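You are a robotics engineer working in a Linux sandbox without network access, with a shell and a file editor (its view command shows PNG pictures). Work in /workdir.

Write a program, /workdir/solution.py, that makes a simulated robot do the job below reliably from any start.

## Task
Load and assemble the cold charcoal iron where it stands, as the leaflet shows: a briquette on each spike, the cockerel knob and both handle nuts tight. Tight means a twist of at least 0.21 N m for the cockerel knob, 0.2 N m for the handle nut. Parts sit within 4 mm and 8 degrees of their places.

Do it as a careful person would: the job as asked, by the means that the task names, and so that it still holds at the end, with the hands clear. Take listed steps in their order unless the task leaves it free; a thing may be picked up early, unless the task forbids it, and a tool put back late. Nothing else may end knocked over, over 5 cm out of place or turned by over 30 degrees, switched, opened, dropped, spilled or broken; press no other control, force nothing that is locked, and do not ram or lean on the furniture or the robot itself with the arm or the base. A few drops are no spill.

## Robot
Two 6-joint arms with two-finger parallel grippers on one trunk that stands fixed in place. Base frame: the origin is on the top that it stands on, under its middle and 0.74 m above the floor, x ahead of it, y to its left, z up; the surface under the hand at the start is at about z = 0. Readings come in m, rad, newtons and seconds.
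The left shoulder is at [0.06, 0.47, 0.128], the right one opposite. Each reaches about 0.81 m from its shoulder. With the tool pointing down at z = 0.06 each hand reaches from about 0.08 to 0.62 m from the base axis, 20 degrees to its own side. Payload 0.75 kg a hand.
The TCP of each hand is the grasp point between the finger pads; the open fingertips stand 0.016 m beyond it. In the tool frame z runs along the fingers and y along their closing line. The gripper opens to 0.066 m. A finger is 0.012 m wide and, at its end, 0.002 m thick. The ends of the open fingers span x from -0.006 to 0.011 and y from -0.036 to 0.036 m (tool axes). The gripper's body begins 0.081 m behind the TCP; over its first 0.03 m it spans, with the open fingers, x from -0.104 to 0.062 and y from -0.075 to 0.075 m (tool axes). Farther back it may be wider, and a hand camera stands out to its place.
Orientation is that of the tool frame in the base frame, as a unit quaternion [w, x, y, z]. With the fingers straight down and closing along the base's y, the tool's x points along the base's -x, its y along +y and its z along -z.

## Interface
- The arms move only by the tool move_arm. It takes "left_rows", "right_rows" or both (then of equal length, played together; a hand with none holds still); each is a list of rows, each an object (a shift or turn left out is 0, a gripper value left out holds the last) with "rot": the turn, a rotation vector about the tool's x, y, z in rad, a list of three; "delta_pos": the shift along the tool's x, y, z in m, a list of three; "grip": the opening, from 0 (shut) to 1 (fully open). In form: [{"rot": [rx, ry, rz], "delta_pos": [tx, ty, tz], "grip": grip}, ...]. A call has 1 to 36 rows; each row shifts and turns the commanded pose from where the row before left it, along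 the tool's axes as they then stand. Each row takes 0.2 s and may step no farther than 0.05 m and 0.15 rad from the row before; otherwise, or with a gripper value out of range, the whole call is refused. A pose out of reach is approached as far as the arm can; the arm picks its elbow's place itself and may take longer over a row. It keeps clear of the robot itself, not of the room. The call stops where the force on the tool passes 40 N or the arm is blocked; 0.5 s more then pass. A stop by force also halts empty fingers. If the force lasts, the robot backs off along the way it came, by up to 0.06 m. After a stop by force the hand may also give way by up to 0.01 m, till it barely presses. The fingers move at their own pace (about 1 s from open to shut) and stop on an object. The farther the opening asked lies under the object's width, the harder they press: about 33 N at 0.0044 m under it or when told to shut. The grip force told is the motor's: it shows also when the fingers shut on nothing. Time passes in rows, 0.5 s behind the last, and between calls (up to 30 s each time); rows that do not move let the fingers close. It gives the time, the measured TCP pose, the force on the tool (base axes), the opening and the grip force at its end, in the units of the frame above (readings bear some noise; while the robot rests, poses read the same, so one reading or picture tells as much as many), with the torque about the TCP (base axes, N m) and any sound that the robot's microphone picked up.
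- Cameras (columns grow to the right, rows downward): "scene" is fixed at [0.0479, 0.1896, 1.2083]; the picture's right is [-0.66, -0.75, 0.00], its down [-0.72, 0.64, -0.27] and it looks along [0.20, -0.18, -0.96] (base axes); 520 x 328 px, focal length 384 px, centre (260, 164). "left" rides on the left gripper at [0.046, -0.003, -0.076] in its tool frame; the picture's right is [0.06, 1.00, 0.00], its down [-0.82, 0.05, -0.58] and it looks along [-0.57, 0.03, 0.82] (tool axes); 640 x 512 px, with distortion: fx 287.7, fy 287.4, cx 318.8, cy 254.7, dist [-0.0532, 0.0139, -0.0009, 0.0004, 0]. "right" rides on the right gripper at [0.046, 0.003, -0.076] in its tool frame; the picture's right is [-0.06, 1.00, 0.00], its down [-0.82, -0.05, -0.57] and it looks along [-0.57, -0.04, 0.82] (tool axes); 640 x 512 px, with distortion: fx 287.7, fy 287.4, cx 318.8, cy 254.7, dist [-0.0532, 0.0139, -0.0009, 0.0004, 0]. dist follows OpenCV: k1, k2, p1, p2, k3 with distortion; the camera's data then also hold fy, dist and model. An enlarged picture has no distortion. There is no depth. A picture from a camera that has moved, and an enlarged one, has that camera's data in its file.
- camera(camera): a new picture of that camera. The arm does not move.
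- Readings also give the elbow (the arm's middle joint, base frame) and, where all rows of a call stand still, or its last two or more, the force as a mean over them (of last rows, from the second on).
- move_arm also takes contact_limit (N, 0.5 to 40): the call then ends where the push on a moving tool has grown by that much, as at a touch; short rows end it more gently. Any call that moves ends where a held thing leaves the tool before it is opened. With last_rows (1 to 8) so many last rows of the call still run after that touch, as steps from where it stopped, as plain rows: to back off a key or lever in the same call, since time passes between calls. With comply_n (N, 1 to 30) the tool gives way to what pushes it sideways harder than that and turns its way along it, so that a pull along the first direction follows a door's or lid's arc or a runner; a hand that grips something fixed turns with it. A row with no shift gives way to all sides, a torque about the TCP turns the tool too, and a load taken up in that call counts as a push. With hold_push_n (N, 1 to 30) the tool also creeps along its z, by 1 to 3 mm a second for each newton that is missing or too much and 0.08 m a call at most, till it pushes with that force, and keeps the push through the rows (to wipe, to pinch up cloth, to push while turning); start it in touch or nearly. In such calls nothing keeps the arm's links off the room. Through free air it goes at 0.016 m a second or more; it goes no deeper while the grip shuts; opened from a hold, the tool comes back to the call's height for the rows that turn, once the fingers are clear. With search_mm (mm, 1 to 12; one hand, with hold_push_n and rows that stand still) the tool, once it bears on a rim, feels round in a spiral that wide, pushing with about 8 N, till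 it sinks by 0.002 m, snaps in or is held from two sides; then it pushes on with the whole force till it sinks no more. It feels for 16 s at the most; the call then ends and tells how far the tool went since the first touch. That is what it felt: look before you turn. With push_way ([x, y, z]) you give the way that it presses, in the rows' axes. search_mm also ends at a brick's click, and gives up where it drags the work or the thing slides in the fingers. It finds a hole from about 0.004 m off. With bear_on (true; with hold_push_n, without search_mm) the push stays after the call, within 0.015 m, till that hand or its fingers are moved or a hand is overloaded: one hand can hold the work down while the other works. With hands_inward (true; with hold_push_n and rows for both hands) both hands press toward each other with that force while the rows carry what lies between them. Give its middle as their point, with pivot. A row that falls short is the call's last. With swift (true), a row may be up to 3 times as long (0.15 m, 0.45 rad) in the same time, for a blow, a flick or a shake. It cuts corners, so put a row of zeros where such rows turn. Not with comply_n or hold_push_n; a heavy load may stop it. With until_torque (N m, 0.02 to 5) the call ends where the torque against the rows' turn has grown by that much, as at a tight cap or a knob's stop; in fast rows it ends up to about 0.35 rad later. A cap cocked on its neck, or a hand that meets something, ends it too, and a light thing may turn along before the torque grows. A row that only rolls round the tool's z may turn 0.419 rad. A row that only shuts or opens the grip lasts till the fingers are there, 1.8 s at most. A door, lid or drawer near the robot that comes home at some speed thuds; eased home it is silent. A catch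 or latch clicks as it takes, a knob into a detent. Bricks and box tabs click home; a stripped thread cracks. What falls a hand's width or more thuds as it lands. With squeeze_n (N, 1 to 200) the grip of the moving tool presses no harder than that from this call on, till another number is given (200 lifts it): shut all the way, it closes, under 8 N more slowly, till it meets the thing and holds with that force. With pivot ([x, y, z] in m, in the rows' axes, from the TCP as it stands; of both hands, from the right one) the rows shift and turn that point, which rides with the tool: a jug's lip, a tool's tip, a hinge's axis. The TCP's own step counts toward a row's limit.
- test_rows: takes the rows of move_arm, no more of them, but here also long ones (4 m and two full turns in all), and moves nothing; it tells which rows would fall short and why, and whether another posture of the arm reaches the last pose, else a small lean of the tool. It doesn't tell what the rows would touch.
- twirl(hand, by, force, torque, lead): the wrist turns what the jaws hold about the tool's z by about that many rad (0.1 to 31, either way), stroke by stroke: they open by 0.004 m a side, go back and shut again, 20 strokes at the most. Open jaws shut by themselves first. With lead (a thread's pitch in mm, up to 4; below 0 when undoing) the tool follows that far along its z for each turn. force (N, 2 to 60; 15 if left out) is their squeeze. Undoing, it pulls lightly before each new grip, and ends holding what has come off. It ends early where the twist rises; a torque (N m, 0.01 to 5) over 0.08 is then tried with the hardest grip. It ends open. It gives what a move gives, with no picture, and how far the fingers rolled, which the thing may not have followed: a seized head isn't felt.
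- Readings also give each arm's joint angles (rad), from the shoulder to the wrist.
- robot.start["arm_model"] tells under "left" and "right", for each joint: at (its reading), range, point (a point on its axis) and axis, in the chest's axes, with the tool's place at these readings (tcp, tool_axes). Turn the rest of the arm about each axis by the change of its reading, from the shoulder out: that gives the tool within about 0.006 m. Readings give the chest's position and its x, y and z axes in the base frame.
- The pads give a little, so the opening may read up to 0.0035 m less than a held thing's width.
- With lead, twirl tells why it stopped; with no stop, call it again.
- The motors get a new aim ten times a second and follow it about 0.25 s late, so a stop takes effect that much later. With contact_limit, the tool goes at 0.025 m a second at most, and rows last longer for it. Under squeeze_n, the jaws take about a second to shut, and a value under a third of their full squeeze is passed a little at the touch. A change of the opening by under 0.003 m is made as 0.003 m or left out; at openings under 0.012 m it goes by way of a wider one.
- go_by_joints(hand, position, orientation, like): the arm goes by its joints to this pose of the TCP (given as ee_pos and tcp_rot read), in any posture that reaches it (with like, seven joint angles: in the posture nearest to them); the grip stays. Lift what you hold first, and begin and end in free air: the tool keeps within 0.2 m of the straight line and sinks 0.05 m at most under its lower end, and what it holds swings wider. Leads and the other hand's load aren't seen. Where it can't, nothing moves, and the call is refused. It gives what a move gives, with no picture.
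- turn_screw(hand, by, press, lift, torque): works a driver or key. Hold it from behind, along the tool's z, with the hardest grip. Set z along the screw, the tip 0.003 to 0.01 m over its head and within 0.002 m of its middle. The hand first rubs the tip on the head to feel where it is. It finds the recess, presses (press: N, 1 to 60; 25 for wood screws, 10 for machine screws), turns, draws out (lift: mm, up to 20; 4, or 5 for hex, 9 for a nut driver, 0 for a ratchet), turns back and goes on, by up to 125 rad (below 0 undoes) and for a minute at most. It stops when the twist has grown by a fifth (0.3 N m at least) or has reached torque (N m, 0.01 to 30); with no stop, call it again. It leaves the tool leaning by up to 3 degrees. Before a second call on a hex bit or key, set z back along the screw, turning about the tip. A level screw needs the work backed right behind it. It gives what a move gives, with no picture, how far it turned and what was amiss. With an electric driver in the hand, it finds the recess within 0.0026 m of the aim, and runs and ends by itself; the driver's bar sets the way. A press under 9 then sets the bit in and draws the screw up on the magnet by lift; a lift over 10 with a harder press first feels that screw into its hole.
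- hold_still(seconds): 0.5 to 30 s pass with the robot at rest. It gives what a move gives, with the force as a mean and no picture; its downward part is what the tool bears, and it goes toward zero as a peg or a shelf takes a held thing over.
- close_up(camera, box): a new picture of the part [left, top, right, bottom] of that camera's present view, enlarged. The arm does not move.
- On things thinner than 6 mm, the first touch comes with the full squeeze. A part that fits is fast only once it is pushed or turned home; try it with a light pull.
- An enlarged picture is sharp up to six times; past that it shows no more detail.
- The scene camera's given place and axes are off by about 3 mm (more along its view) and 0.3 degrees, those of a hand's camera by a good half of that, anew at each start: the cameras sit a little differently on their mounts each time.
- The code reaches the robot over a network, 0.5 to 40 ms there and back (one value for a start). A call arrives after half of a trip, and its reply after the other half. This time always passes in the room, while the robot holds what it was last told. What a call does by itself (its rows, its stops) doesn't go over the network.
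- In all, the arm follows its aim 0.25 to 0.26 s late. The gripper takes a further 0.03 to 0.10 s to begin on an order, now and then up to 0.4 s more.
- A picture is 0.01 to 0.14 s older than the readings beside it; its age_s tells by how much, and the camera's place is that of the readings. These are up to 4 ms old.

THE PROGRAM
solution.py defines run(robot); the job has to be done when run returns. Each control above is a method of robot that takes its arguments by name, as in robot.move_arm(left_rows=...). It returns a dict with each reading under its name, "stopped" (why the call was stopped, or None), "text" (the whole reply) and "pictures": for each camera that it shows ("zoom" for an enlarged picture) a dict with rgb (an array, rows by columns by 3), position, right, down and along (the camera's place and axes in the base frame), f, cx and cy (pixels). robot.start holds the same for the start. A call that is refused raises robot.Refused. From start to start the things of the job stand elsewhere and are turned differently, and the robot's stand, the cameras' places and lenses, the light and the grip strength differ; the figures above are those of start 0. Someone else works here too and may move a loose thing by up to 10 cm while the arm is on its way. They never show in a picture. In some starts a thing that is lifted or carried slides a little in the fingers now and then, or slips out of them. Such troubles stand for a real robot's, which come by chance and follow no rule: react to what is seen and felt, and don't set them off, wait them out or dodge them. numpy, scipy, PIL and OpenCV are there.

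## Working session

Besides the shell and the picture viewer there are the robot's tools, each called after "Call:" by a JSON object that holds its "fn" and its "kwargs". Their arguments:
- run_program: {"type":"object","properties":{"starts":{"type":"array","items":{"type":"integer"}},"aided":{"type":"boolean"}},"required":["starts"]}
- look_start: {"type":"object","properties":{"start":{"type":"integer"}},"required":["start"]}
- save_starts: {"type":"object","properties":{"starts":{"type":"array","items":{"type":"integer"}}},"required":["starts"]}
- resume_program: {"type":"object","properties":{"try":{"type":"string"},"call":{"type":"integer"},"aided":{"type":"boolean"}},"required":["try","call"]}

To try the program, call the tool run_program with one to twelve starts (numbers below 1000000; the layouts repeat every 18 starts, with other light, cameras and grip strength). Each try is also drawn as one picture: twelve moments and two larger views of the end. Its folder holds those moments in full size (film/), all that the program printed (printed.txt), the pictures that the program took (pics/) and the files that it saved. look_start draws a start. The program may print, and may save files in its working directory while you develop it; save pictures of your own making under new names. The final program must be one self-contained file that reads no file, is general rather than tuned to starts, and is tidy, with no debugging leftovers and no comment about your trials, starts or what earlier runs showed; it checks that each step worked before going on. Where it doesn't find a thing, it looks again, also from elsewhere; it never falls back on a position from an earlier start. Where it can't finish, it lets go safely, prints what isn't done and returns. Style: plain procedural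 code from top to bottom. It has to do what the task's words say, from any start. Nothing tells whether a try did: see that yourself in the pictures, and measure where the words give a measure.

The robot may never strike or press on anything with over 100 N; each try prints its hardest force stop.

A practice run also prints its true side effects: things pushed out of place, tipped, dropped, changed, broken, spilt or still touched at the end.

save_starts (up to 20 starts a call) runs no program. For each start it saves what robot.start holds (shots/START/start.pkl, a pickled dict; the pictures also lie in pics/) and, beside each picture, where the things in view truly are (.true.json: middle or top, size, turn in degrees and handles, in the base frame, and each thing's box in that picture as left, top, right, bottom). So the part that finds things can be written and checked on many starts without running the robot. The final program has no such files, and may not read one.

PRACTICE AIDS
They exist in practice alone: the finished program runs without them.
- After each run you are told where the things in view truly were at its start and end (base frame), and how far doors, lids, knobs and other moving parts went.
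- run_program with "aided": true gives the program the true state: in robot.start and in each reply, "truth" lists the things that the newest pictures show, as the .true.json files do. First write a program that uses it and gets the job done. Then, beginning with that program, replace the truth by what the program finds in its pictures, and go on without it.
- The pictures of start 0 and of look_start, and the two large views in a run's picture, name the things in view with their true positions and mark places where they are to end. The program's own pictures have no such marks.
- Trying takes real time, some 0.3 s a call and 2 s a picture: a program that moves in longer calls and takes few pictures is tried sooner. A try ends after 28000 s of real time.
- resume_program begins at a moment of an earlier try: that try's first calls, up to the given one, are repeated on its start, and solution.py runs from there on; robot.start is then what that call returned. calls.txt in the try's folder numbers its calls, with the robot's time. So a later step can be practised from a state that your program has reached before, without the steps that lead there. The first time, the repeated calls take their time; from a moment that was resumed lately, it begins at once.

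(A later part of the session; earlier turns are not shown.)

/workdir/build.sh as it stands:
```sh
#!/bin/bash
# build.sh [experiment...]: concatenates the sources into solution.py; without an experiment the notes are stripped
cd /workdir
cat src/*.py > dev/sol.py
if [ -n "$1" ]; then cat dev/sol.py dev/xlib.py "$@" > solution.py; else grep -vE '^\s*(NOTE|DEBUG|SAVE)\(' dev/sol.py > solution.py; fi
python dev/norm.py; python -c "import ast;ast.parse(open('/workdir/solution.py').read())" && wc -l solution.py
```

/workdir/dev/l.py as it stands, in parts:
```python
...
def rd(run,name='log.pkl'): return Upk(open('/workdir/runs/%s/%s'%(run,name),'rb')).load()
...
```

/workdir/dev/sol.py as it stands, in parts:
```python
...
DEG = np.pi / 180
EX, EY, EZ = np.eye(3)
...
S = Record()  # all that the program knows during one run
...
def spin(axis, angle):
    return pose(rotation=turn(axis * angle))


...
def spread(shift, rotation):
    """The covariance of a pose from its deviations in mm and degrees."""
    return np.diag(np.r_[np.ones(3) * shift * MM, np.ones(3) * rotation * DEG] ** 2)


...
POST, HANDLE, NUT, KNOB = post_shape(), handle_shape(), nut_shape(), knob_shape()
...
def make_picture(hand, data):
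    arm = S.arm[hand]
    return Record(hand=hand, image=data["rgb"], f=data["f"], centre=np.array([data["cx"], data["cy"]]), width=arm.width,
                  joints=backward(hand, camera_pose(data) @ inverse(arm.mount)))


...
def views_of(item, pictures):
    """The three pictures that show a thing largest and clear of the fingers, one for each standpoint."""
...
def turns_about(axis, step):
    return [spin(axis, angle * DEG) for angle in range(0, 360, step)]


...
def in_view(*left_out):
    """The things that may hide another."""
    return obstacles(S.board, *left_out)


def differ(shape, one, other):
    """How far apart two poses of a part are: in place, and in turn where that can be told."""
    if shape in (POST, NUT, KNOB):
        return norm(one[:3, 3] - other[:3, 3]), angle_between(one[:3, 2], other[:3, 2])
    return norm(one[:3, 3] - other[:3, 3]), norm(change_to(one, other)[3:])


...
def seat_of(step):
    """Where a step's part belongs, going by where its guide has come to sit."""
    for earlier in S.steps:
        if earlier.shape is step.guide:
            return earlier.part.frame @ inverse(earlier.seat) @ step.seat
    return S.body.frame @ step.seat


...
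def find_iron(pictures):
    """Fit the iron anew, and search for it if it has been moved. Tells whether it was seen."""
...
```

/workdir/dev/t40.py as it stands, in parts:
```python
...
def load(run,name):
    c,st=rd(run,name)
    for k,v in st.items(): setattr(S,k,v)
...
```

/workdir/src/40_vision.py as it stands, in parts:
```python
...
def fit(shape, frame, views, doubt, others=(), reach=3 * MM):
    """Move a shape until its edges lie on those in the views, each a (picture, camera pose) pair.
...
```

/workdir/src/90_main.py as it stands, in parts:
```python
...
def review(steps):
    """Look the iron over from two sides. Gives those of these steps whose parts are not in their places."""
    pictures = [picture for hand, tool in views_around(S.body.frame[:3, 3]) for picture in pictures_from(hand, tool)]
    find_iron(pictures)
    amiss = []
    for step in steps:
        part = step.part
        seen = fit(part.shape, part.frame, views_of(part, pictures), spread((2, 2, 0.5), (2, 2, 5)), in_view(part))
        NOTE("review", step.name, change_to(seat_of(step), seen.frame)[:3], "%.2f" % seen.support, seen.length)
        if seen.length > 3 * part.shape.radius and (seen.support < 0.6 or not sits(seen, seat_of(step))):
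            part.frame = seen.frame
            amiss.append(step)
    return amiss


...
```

```bash
cd /workdir && cat dev/l.py; grep -n "def look(" -A32 src/*.py | cut -d- -f3- ; grep -n "def pictures_from" -A16 src/*.py | cut -d- -f3-; grep -n "def views_of" -A12 src/*.py | cut -d- -f3-;  grep -n "def find_iron" -A40 src/*.py | cut -d- -f3-; grep -n "^SAME" -A6 src/*.py; grep -n "def differ" -A10 src/*.py | cut -d- -f3-; grep -n "def merit" -A5 src/*.py | cut -d- -f3-; cat runs/042_start124/pics/946_zoom.json | head -c 900
```

```text
"""l.py run [first_call last_call] [kinds]: sheet of the logged fits"""
from v import *
SHAPES={s.name:s for s in (BODY,GRATE,LID,BRIQUETTE,POST,HANDLE,NUT,KNOB,BOARD,LEAFLET,TRAY,TRUNK,FINGER,PALM)}
class Upk(pickle.Unpickler):
    def persistent_load(self,n): return SHAPES[n]
def rd(run,name='log.pkl'): return Upk(open('/workdir/runs/%s/%s'%(run,name),'rb')).load()
def unpack(e):
    p=Record(**vars(e['picture'])); p.image=cv2.imdecode(p.image,1)
    if not hasattr(S,'arm'): S.arm={}
    S.arm[p.hand]=Record(mount=e['mount'],errors=np.zeros(18)); return p
if __name__=='__main__':
    L=rd(sys.argv[1]); a,b=int(sys.argv[2]),int(sys.argv[3]); kinds=sys.argv[4].split(',') if len(sys.argv)>4 else ('inspect','load','guide','placed')
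    ims=[];labs=[]
    for e in L:
        if e['tag'] in kinds and a<=e['call']<=b:
            p=unpack(e)
            try: im=found_draw(p,e['seen'],e['camera'],e['others'],0.55,2000)
            except Exception as x: im=cv2.resize(p.image,None,fx=.55,fy=.55)
            ims.append(im); labs.append('%d %s %.2f'%(e['call'],e['tag'],e['support']))
    sheet(ims[:16],'tmp/a.png',min(4,len(ims)),1,labs)
src/40_vision.py:19:def look(hand, points=None, margin=8 * MM):
    """A picture of the hand's camera, enlarged around these points as far as it shows them."""
    lens = S.arm[hand].lens
    size = np.array(lens["rgb"].shape[1::-1], float)
    middle, share = size / 2, 1.0
    if points is not None:
        local = carry(inverse(camera_on(hand, tool_now(hand))), np.atleast_2d(points))
        rays = np.clip(local[:, :2] / np.maximum(local[:, 2:], 0.01), -1.3, 1.3)
        spots = [lens["cx"], lens["cy"]] + lens["f"] * rays * (1 + 0.7 * lens["dist"][0] * norm(rays)[:, None] ** 2)
        border = lens["f"] * margin / max(local[:, 2].mean(), 0.05)
        low, high = np.clip(spots.min(0) - border, 0, size), np.clip(spots.max(0) + border, 0, size)
        share = np.clip(((high - low) / size).max(), 1 / 6, 1)
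        middle = np.clip((low + high) / 2, share * size / 2, size - share * size / 2)
    box = np.r_[middle - share * size / 2, middle + share * size / 2].round().astype(int).tolist()
    return make_picture(hand, S.robot.close_up(camera=hand, box=box)["pictures"]["zoom"])


def details(hand):
    """Enlarged pictures of all that the hand's camera sees past its open fingers."""
    return [make_picture(hand, S.robot.close_up(camera=hand, box=box)["pictures"]["zoom"])
            for box in ([0, 0, 320, 256], [320, 0, 640, 256], [160, 100, 480, 356])]


def camera_on(hand, tool, errors=None):
    errors = S.arm[hand].errors if errors is None else errors
    return tool @ nudged(S.arm[hand].mount, errors[12:])


def camera_of(picture, errors=None):
    return camera_on(picture.hand, true_tool(picture.hand, picture.joints, errors), errors)


def pixels(picture, camera, points):
src/88_recover.py:5:def pictures_from(hand, tool):
    """A wide picture and enlarged ones from this pose; none if the arm cannot get there."""
    try:
        use(hand)
        travel(hand, tool, FULL_OPENING)
    except Trouble:
        return []
    return [look(hand)] + details(hand)


def views_around(place):
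    """Hands and poses that look at a place from above, from two sides."""
    views = [(yaw, hand, viewpoint(np.r_[place[:2], 0.02], yaw * DEG, pitch * DEG, 0, 0.3))
             for hand in HANDS for yaw in range(-90, 91, 30) for pitch in (-10, 10, 25)]
    costs, chosen = [strain(hand, tool, 0) + 2 * (not S.busy[hand]) for _, hand, tool in views], []
    for cost, (yaw, hand, tool) in sorted(zip(costs, views), key=lambda entry: entry[0]):
        is_new = all(abs(yaw - other[0]) > 45 for other in chosen)
src/62_find.py:39:def views_of(item, pictures):
    """The three pictures that show a thing largest and clear of the fingers, one for each standpoint."""
    ranked, views = [], []
    for picture in pictures:
        camera, points = camera_of(picture), carry(item.frame, item.shape.corners[::5])
        clear = in_picture(picture, pixels(picture, camera, points))
        clear &= ~hidden(points, camera[:3, 3], own_fingers(picture, camera), 0)
        if clear.mean() > 0.5:
            ranked.append((clear.mean() ** 3 * picture.f / norm(camera[:3, 3] - item.frame[:3, 3]), picture, camera))
    for _, picture, camera in sorted(ranked, key=lambda entry: -entry[0]):
        if all(norm(camera[:3, 3] - other[:3, 3]) > 0.02 for _, other in views):
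            views.append((picture, camera))
    return views[:3]
src/88_recover.py:27:def find_iron(pictures):
    """Fit the iron anew, and search for it if it has been moved. Tells whether it was seen."""
    face = iron_face()
    views, others = views_of(face, pictures), [item for item in iron_things() if item is not face]
    held = [thing(arm.load.shape, tool_now(hand) @ arm.load.frame) for hand, arm in S.arm.items() if arm.load]
    doubt = spread((10, 10, 0.3), (0.1, 0.1, 5))
    best = fit(face.shape, face.frame, views, doubt, others + held, 4 * MM)
    wide = [picture for picture in pictures if picture.f < 1.2 * S.arm[picture.hand].lens["f"]]
    for picture in wide if best.support < 0.8 else ():
        guesses = [thing(face.shape, face.frame @ spin(EZ, yaw * DEG)) for yaw in range(-45, 46, 5)]
        for seen in search(guesses, picture, camera_of(picture), 0.12, held, 3 * MM)[:3]:
            for reach in (8 * MM, 3 * MM):
                moved = [thing(item.shape, seen.frame @ inverse(face.frame) @ item.frame) for item in others]
                seen = fit(face.shape, seen.frame, views_of(seen, pictures), doubt, moved + held, reach)
            best = max(best, seen, key=merit)
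    NOTE("iron", change_to(face.frame, best.frame), "%.2f" % best.support, best.length)
    is_seen = best.support > 0.8 and best.length > 0.3
    if is_seen:
        move_iron(best.frame @ inverse(face.frame))
    return is_seen


def confirm(pictures):
    """Forget the loose parts that these pictures do not show where they were."""
    for part in [part for part in S.parts if not part.placed]:
        seen = fit(part.shape, part.frame, views_of(part, pictures), spread(3, 5), in_view(part))
        if seen.support < 0.7 and seen.length > 3 * part.shape.radius:
            NOTE("forget", part, part.frame[:3, 3], "%.2f" % seen.support)
            forget(part)


def find_in_seat(step, pictures):
    """Add a step's missing part if it has fallen into its seat, or most of the way."""
    guesses = [thing(step.shape, shifted(seat_of(step) @ other, EZ * height * MM)) for height in (0, 6, 12, 18)
               for other in turns_about(EZ, 20 if step.shape in (KNOB, BRIQUETTE) else 360)]
    doubt = spread((2, 2, 4), (3, 3, 10))
    seen = max((fit(step.shape, guess.frame, views_of(guess, pictures), doubt, in_view(), 4 * MM) for guess in guesses),
               key=merit)
    NOTE("in seat", step.name, change_to(seat_of(step), seen.frame), "%.2f" % seen.support, seen.length)
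    if is_shown(seen, 0.92):
        add_part(seen)
src/70_plan.py:42:SAME = {"lid": [pose()], "grate": [pose()], "handle": flipped(turns_about(EZ, 180)),
src/70_plan.py-43-        "briquette": flipped(turns_about(EZ, 60)), "post": flipped(turns_about(EZ, 10)),
src/70_plan.py-44-        "nut": turns_about(EZ, 10), "knob": turns_about(EZ, 10)}
src/70_plan.py-45-RIGHTS_ITSELF = {"knob": 30, "nut": 15, "briquette": 10}  # from a lean of so many degrees, when let go
src/70_plan.py-46-
src/70_plan.py-47-
src/70_plan.py-48-def is_barred(hand, tool):
src/80_handle.py:19:def differ(shape, one, other):
    """How far apart two poses of a part are: in place, and in turn where that can be told."""
    if shape in (POST, NUT, KNOB):
        return norm(one[:3, 3] - other[:3, 3]), angle_between(one[:3, 2], other[:3, 2])
    return norm(one[:3, 3] - other[:3, 3]), norm(change_to(one, other)[3:])


def inspect(hand, part):
    """Measure a part's pose from where the hand is. Tells whether the part is still there."""
    picture = look(hand, carry(part.frame, part.shape.corners))
    views, others = [(picture, camera_of(picture))], in_view(part)
src/62_find.py:54:def merit(seen):
    return seen.length * (seen.support - 0.7)


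def credit(seen):
    """The merit of a loose part's fit, less if the part would hover or be sunk into the ground."""
{"position": [0.2571, -0.1331, 0.2952], "right": [-0.8221, 0.5669, 0.0538], "down": [0.4109, 0.5253, 0.7452], "along": [0.3942, 0.6347, -0.6647], "f": 273.0, "cx": 319.3, "cy": 253.6, "age_s": 0.031}
```

```bash
cd /workdir && cat dev/v.py | head -12; sed -n 1,18p src/40_vision.py; cat > dev/trv.py <<'E'
from l import *
import json
run='043_start124'
calls,st=rd(run,'ck_13.pkl')
for k,v in st.items(): setattr(S,k,v)
L=rd(run)
P=[]
for e in [e for e in L if e['tag']=='view'][-8:]:
    p=Record(**vars(e['picture'])); p.image=cv2.imdecode(p.image,1); P.append(p)
find_iron(P)
step=[s for s in S.steps if s.shape is KNOB][0]; part=step.part
for yaw in (0,10,20,30,45,60,90,120,150,170,180):
    f=part.frame@spin(EZ,yaw*DEG)
    seen=fit(KNOB,f,views_of(part,P),spread((2,2,.5),(2,2,5)),in_view(part))
    d=differ(KNOB,seat_of(step),seen.frame)
    print(yaw,'sup %.2f len %.0f'%(seen.support,seen.length*1000),'shift %.1f tilt %.1f'%(d[0]*1000,d[1]/DEG), 'yaw %.0f'%(np.arctan2(seen.frame[1,0],seen.frame[0,0])/DEG))
E
cd dev && OMP_NUM_THREADS=1 python trv.py
```

```text
import sys; sys.path.insert(0,'/workdir/dev')
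import subprocess; subprocess.run('cd /workdir; cat src/*.py > dev/sol.py',shell=True)
import builtins; builtins.DEBUG=builtins.NOTE=lambda *a:None
from sol import *
import sol, pickle, json, glob, time
from u import load, sheet, plot
np.set_printoptions(precision=2,suppress=True,linewidth=200)
def setup(start):
    S0=pickle.load(open(f'/workdir/shots/{start%18}/start.pkl','rb'))
    S.arm={h:Record(errors=np.zeros(18),mount=inverse(read_pose(S0,h))@camera_pose(S0['pictures'][h]),width=0.066) for h in HANDS}
    return S0
def pic(e):


# ---------------------------------------------------------------- pictures

HUES = np.array([[0, 1, 0], [3, -3, 0], [0, 2, -2]], np.float32)  # brightness and two hues from log colours


def camera_pose(data):
    axes = np.array([data["right"], data["down"], data["along"]]).T
    return pose(data["position"], Rotation.from_matrix(axes).as_matrix())


def make_picture(hand, data):
    arm = S.arm[hand]
    return Record(hand=hand, image=data["rgb"], f=data["f"], centre=np.array([data["cx"], data["cy"]]), width=arm.width,
                  joints=backward(hand, camera_pose(data) @ inverse(arm.mount)))


0 sup 0.93 len 534 shift 0.3 tilt 0.3 yaw -89
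10 sup 0.88 len 537 shift 0.3 tilt 1.3 yaw -83
20 sup 0.79 len 520 shift 0.6 tilt 3.7 yaw -75
30 sup 0.77 len 533 shift 0.5 tilt 3.6 yaw -69
45 sup 0.73 len 477 shift 0.6 tilt 5.0 yaw -50
60 sup 0.67 len 504 shift 0.7 tilt 6.6 yaw -33
90 sup 0.69 len 479 shift 0.4 tilt 2.3 yaw 0
120 sup 0.61 len 506 shift 0.4 tilt 4.7 yaw 30
150 sup 0.71 len 518 shift 0.4 tilt 1.5 yaw 64
170 sup 0.79 len 523 shift 0.3 tilt 2.0 yaw 86
180 sup 0.85 len 528 shift 0.0 tilt 0.6 yaw 95
```

```bash
cd /workdir && python - <<'E'
p='src/90_main.py'; s=open(p).read()
old='''        part = step.part
        seen = fit(part.shape, part.frame, views_of(part, pictures), spread((2, 2, 0.5), (2, 2, 5)), in_view(part))
'''
new='''        part, doubt = step.part, spread((2, 2, 0.5), (2, 2, 5))
        seen = max((fit(part.shape, part.frame @ other, views_of(part, pictures), doubt, in_view(part))
                    for other in turns_about(EZ, 20 if part.shape is KNOB else 360)), key=merit)
'''
assert old in s
open(p,'w').write(s.replace(old,new))
E
cat > dev/trv2.py <<'E'
from l import *
from PIL import Image
calls,st=rd('043_start124','ck_13.pkl')
for k,v in st.items(): setattr(S,k,v)
P=[]
for n in (946,947,948,949,951,952,953,954):
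    d=json.load(open(f'/workdir/runs/042_start124/pics/{n}_zoom.json')); d['rgb']=np.array(Image.open(f'/workdir/runs/042_start124/pics/{n}_zoom.png').convert('RGB'))
    S.arm['right'].width=0.066
    P.append(make_picture('right',d))
print('iron',find_iron(P))
step=[s for s in S.steps if s.shape is KNOB][0]; part=step.part; f0=part.frame.copy()
for yaw in (0,30,60,70,110,120):
    seen=fit(KNOB,f0@spin(EZ,yaw*DEG),views_of(part,P),spread((2,2,.5),(2,2,5)),in_view(part))
    d=differ(KNOB,seat_of(step),seen.frame)
    print('old',yaw,'sup %.2f'%seen.support,'shift %.1f tilt %.1f'%(d[0]*1000,d[1]/DEG))
sol.views_around=lambda place:[('right',None)]
sol.pictures_from=lambda h,t:P
for yaw in (0,30,60,70,110,120):
    part.frame=f0@spin(EZ,yaw*DEG); t=time.time()
    print('new',yaw,[s.name for s in review([step])],'%.1fs'%(time.time()-t))
E
cd dev && OMP_NUM_THREADS=1 python trv2.py
```

```text
iron True
old 0 sup 0.94 shift 0.4 tilt 0.2
old 30 sup 0.68 shift 0.8 tilt 3.8
old 60 sup 0.55 shift 0.5 tilt 5.9
old 70 sup 0.65 shift 0.5 tilt 1.4
old 110 sup 0.55 shift 0.7 tilt 4.4
old 120 sup 0.57 shift 0.5 tilt 2.8
new 0 [] 1.7s
new 30 [] 1.8s
new 60 [] 1.8s
new 70 [] 1.9s
new 110 [] 1.8s
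new 120 [] 1.8s
```

```bash
cd /workdir && ./build.sh && awk 'length>120' solution.py | wc -l && python dev/lint.py; grep -nE "NOTE|DEBUG|SAVE|truth|pickle|open\(" solution.py; diff bak10/solution_042.py solution.py; grep -niE "start [0-9]|trial|earlier run|practice|aided|tuned" solution.py; grep -n "#" solution.py | grep -v -- "-----" | cut -c1-150; grep -n "def insert" -B48 -A50 solution.py | cut -d- -f2-
```

```text
2018 solution.py
0
unused top: ['run']
unread fields set()
1978,1979c1978,1980
<         part = step.part
<         seen = fit(part.shape, part.frame, views_of(part, pictures), spread((2, 2, 0.5), (2, 2, 5)), in_view(part))
---
>         part, doubt = step.part, spread((2, 2, 0.5), (2, 2, 5))
>         seen = max((fit(part.shape, part.frame @ other, views_of(part, pictures), doubt, in_view(part))
>                     for other in turns_about(EZ, 20 if part.shape is KNOB else 360)), key=merit)
16:S = Record()  # all that the program knows during one run
94:SMOOTH, SHARP, DARK_INSIDE = range(3)  # kinds of edges
513:HUES = np.array([[0, 1, 0], [3, -3, 0], [0, 2, -2]], np.float32)  # brightness and two hues from log colours
675:    bright = bright - max(np.percentile(bright, 70) - 0.15, 0)  # the exposure varies
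996:# The ways that a part may rest, in degrees: the tilt of its axis, its roll about it, the yaws that differ.
1206:# The turns of a part that make no difference to a grip or to its place.
1210:RIGHTS_ITSELF = {"knob": 30, "nut": 15, "briquette": 10}  # from a lean of so many degrees, when let go
1406:SQUEEZE = {"briquette": 18}  # N; all else gets the full squeeze
1408:# The ways that a part may slide in the fingers.
1411:# Where to try a part that catches: in the middle, then in two rings round it.
1650:            carefully(rise(hand, 25 * MM))  # so that the loaded shoulder comes down afresh, its friction taken up
1671:PAD_MIDDLE = 1.5 * MM  # along the tool's x
1672:WRIST_FRICTION = 0.03  # N m of the twist that the wrist tells
                   key=lambda other: shown_length(hand, other, face))
    travel(hand, tool)
    picture = look(hand, carry(face.frame, face.shape.corners))
    camera = camera_of(picture)
    doubt = seen_from(camera, face.frame, 0.7, 0.2) + spread((1.5, 1.5, 0), (0, 0, 0.7))
    seen = fit(face.shape, face.frame, [(picture, camera)], doubt, in_the_way(hand, tool_now(hand), face))
    if seen.support < 0.8 and seen.length > 0.1:
        rise(hand, 0.08)
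        S.iron_in_doubt = not find_iron([look(hand)])
        raise Trouble("the iron is not where it was")
    change = seen.frame @ inverse(face.frame)
    move_iron(change)
    return change


def seat_of(step):
    """Where a step's part belongs, going by where its guide has come to sit."""
    for earlier in S.steps:
        if earlier.shape is step.guide:
            return earlier.part.frame @ inverse(earlier.seat) @ step.seat
    return S.body.frame @ step.seat


def lower(hand, target):
    """Go down to a pose, once more with a deeper aim if the arm stays a little short of it."""
    move_straight(hand, target, 0.006, touching=True)
    if 2 * MM < tool_now(hand)[2, 3] - target[2, 3] < 8 * MM:
        move_straight(hand, shifted(target, -EZ * 2 * MM), 0.006, touching=True)


def swing_down(hand, tip, height):
    """Lower a point of the tool to a height by the shoulder alone, which keeps it best in line."""
    arm = S.arm[hand]
    carefully(follow(hand, np.linspace(arm.joints, swung(hand, arm.joints, tip, height), 4)[1:], touching=True))
    if carry(tool_now(hand), tip)[2] - height > 3 * MM:
        carefully(follow(hand, [swung(hand, arm.joints, tip, height - 2 * MM)], touching=True))


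def is_down(move, height, watched):
    """Whether the held part has come down to a height. A watched one is seen not to have caught and tipped."""
    load = S.arm[move.hand].load
    before = load.frame
    if watched:
        check_load(move.hand, move.grip.width)
    tipped = angle_between(before[:3, 2], load.frame[:3, 2]) * load.shape.radius > 3.5 * MM
    return (tool_now(move.hand) @ load.frame)[2, 3] < height and not tipped


1628:def insert(move, step):
    """Lower the part over its spike, pins or rods. Gives the seat's pose as this hand sees it."""
    hand, part, load = move.hand, move.part, S.arm[move.hand].load
    correction = check_iron(replanned(move))
    travel(hand, shifted(correction @ move.goal, EZ * move.lift) @ inverse(move.held))
    large = part.shape.radius > 50 * MM
    for aside in ASIDES:
        check_load(hand, move.grip.width)
        seat = correction @ replanned(move).goal
        tool = shifted(seat, np.r_[aside, 0]) @ inverse(load.frame)
        tip = carry(load.frame, EZ * part.shape.corners[:, 2].min() * np.sign(seat[2, 2]))
        move_straight(hand, shifted(tool, EZ * (step.depth + 6 * MM)), 0.008)
        settle(hand, shifted(tool, EZ * step.depth), tip, part.shape.radius * large, leeway=3.5 * MM, above=6 * MM)
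        swing_down(hand, tip, carry(tool, tip)[2] + step.depth - (7 if step.torque else 8) * MM)
        if is_down(move, seat[2, 3] + step.depth - 3 * MM, large or step.torque > 0):
            if step.torque:
                return seat
            lower(hand, shifted(tool, -EZ * 1 * MM))
            if is_down(move, seat[2, 3] + 4 * MM, large):
                return seat
        move_straight(hand, shifted(tool, EZ * (step.depth + 9 * MM)), 0.006)
        if large:
            carefully(rise(hand, 25 * MM))  # so that the loaded shoulder comes down afresh, its friction taken up
    S.iron_in_doubt = True
    raise Trouble("the " + part.shape.name + " does not go in")


def sits(part, seat, tolerance=5 * MM):
    misses = [differ(part.shape, seat @ same, part.frame) for same in SAME[part.shape.name]]
    return any(shift < tolerance and twist < 6.5 * DEG for shift, twist in misses)


def check_seat(hand, part, seat):
    """Look at a part that was let go in its place. Tells whether it sits there."""
    picture = look(hand, carry(seat, part.shape.corners))
    seen = fit(part.shape, seat, [(picture, camera_of(picture))], spread((2, 2, 1), (1.5, 1.5, 3)), in_view(part))
    part.frame = seen.frame
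    return seen.support > 0.75 and sits(part, seat, 3.5 * MM)


# ---------------------------------------------------------------- screwing

STROKE_OPENING = 34 * MM
PAD_MIDDLE = 1.5 * MM  # along the tool's x
WRIST_FRICTION = 0.03  # N m of the twist that the wrist tells


def roll_to(hand, angle, **options):
    joints = S.arm[hand].joints
    return follow(hand, sweep(joints, np.r_[joints[:5], angle]), **options)
```

```bash
cd /workdir && cp solution.py bak10/solution_044.py && md5sum solution.py
```

```text
5b4f68548681a652a21a0d8d237c4fd4  solution.py
```

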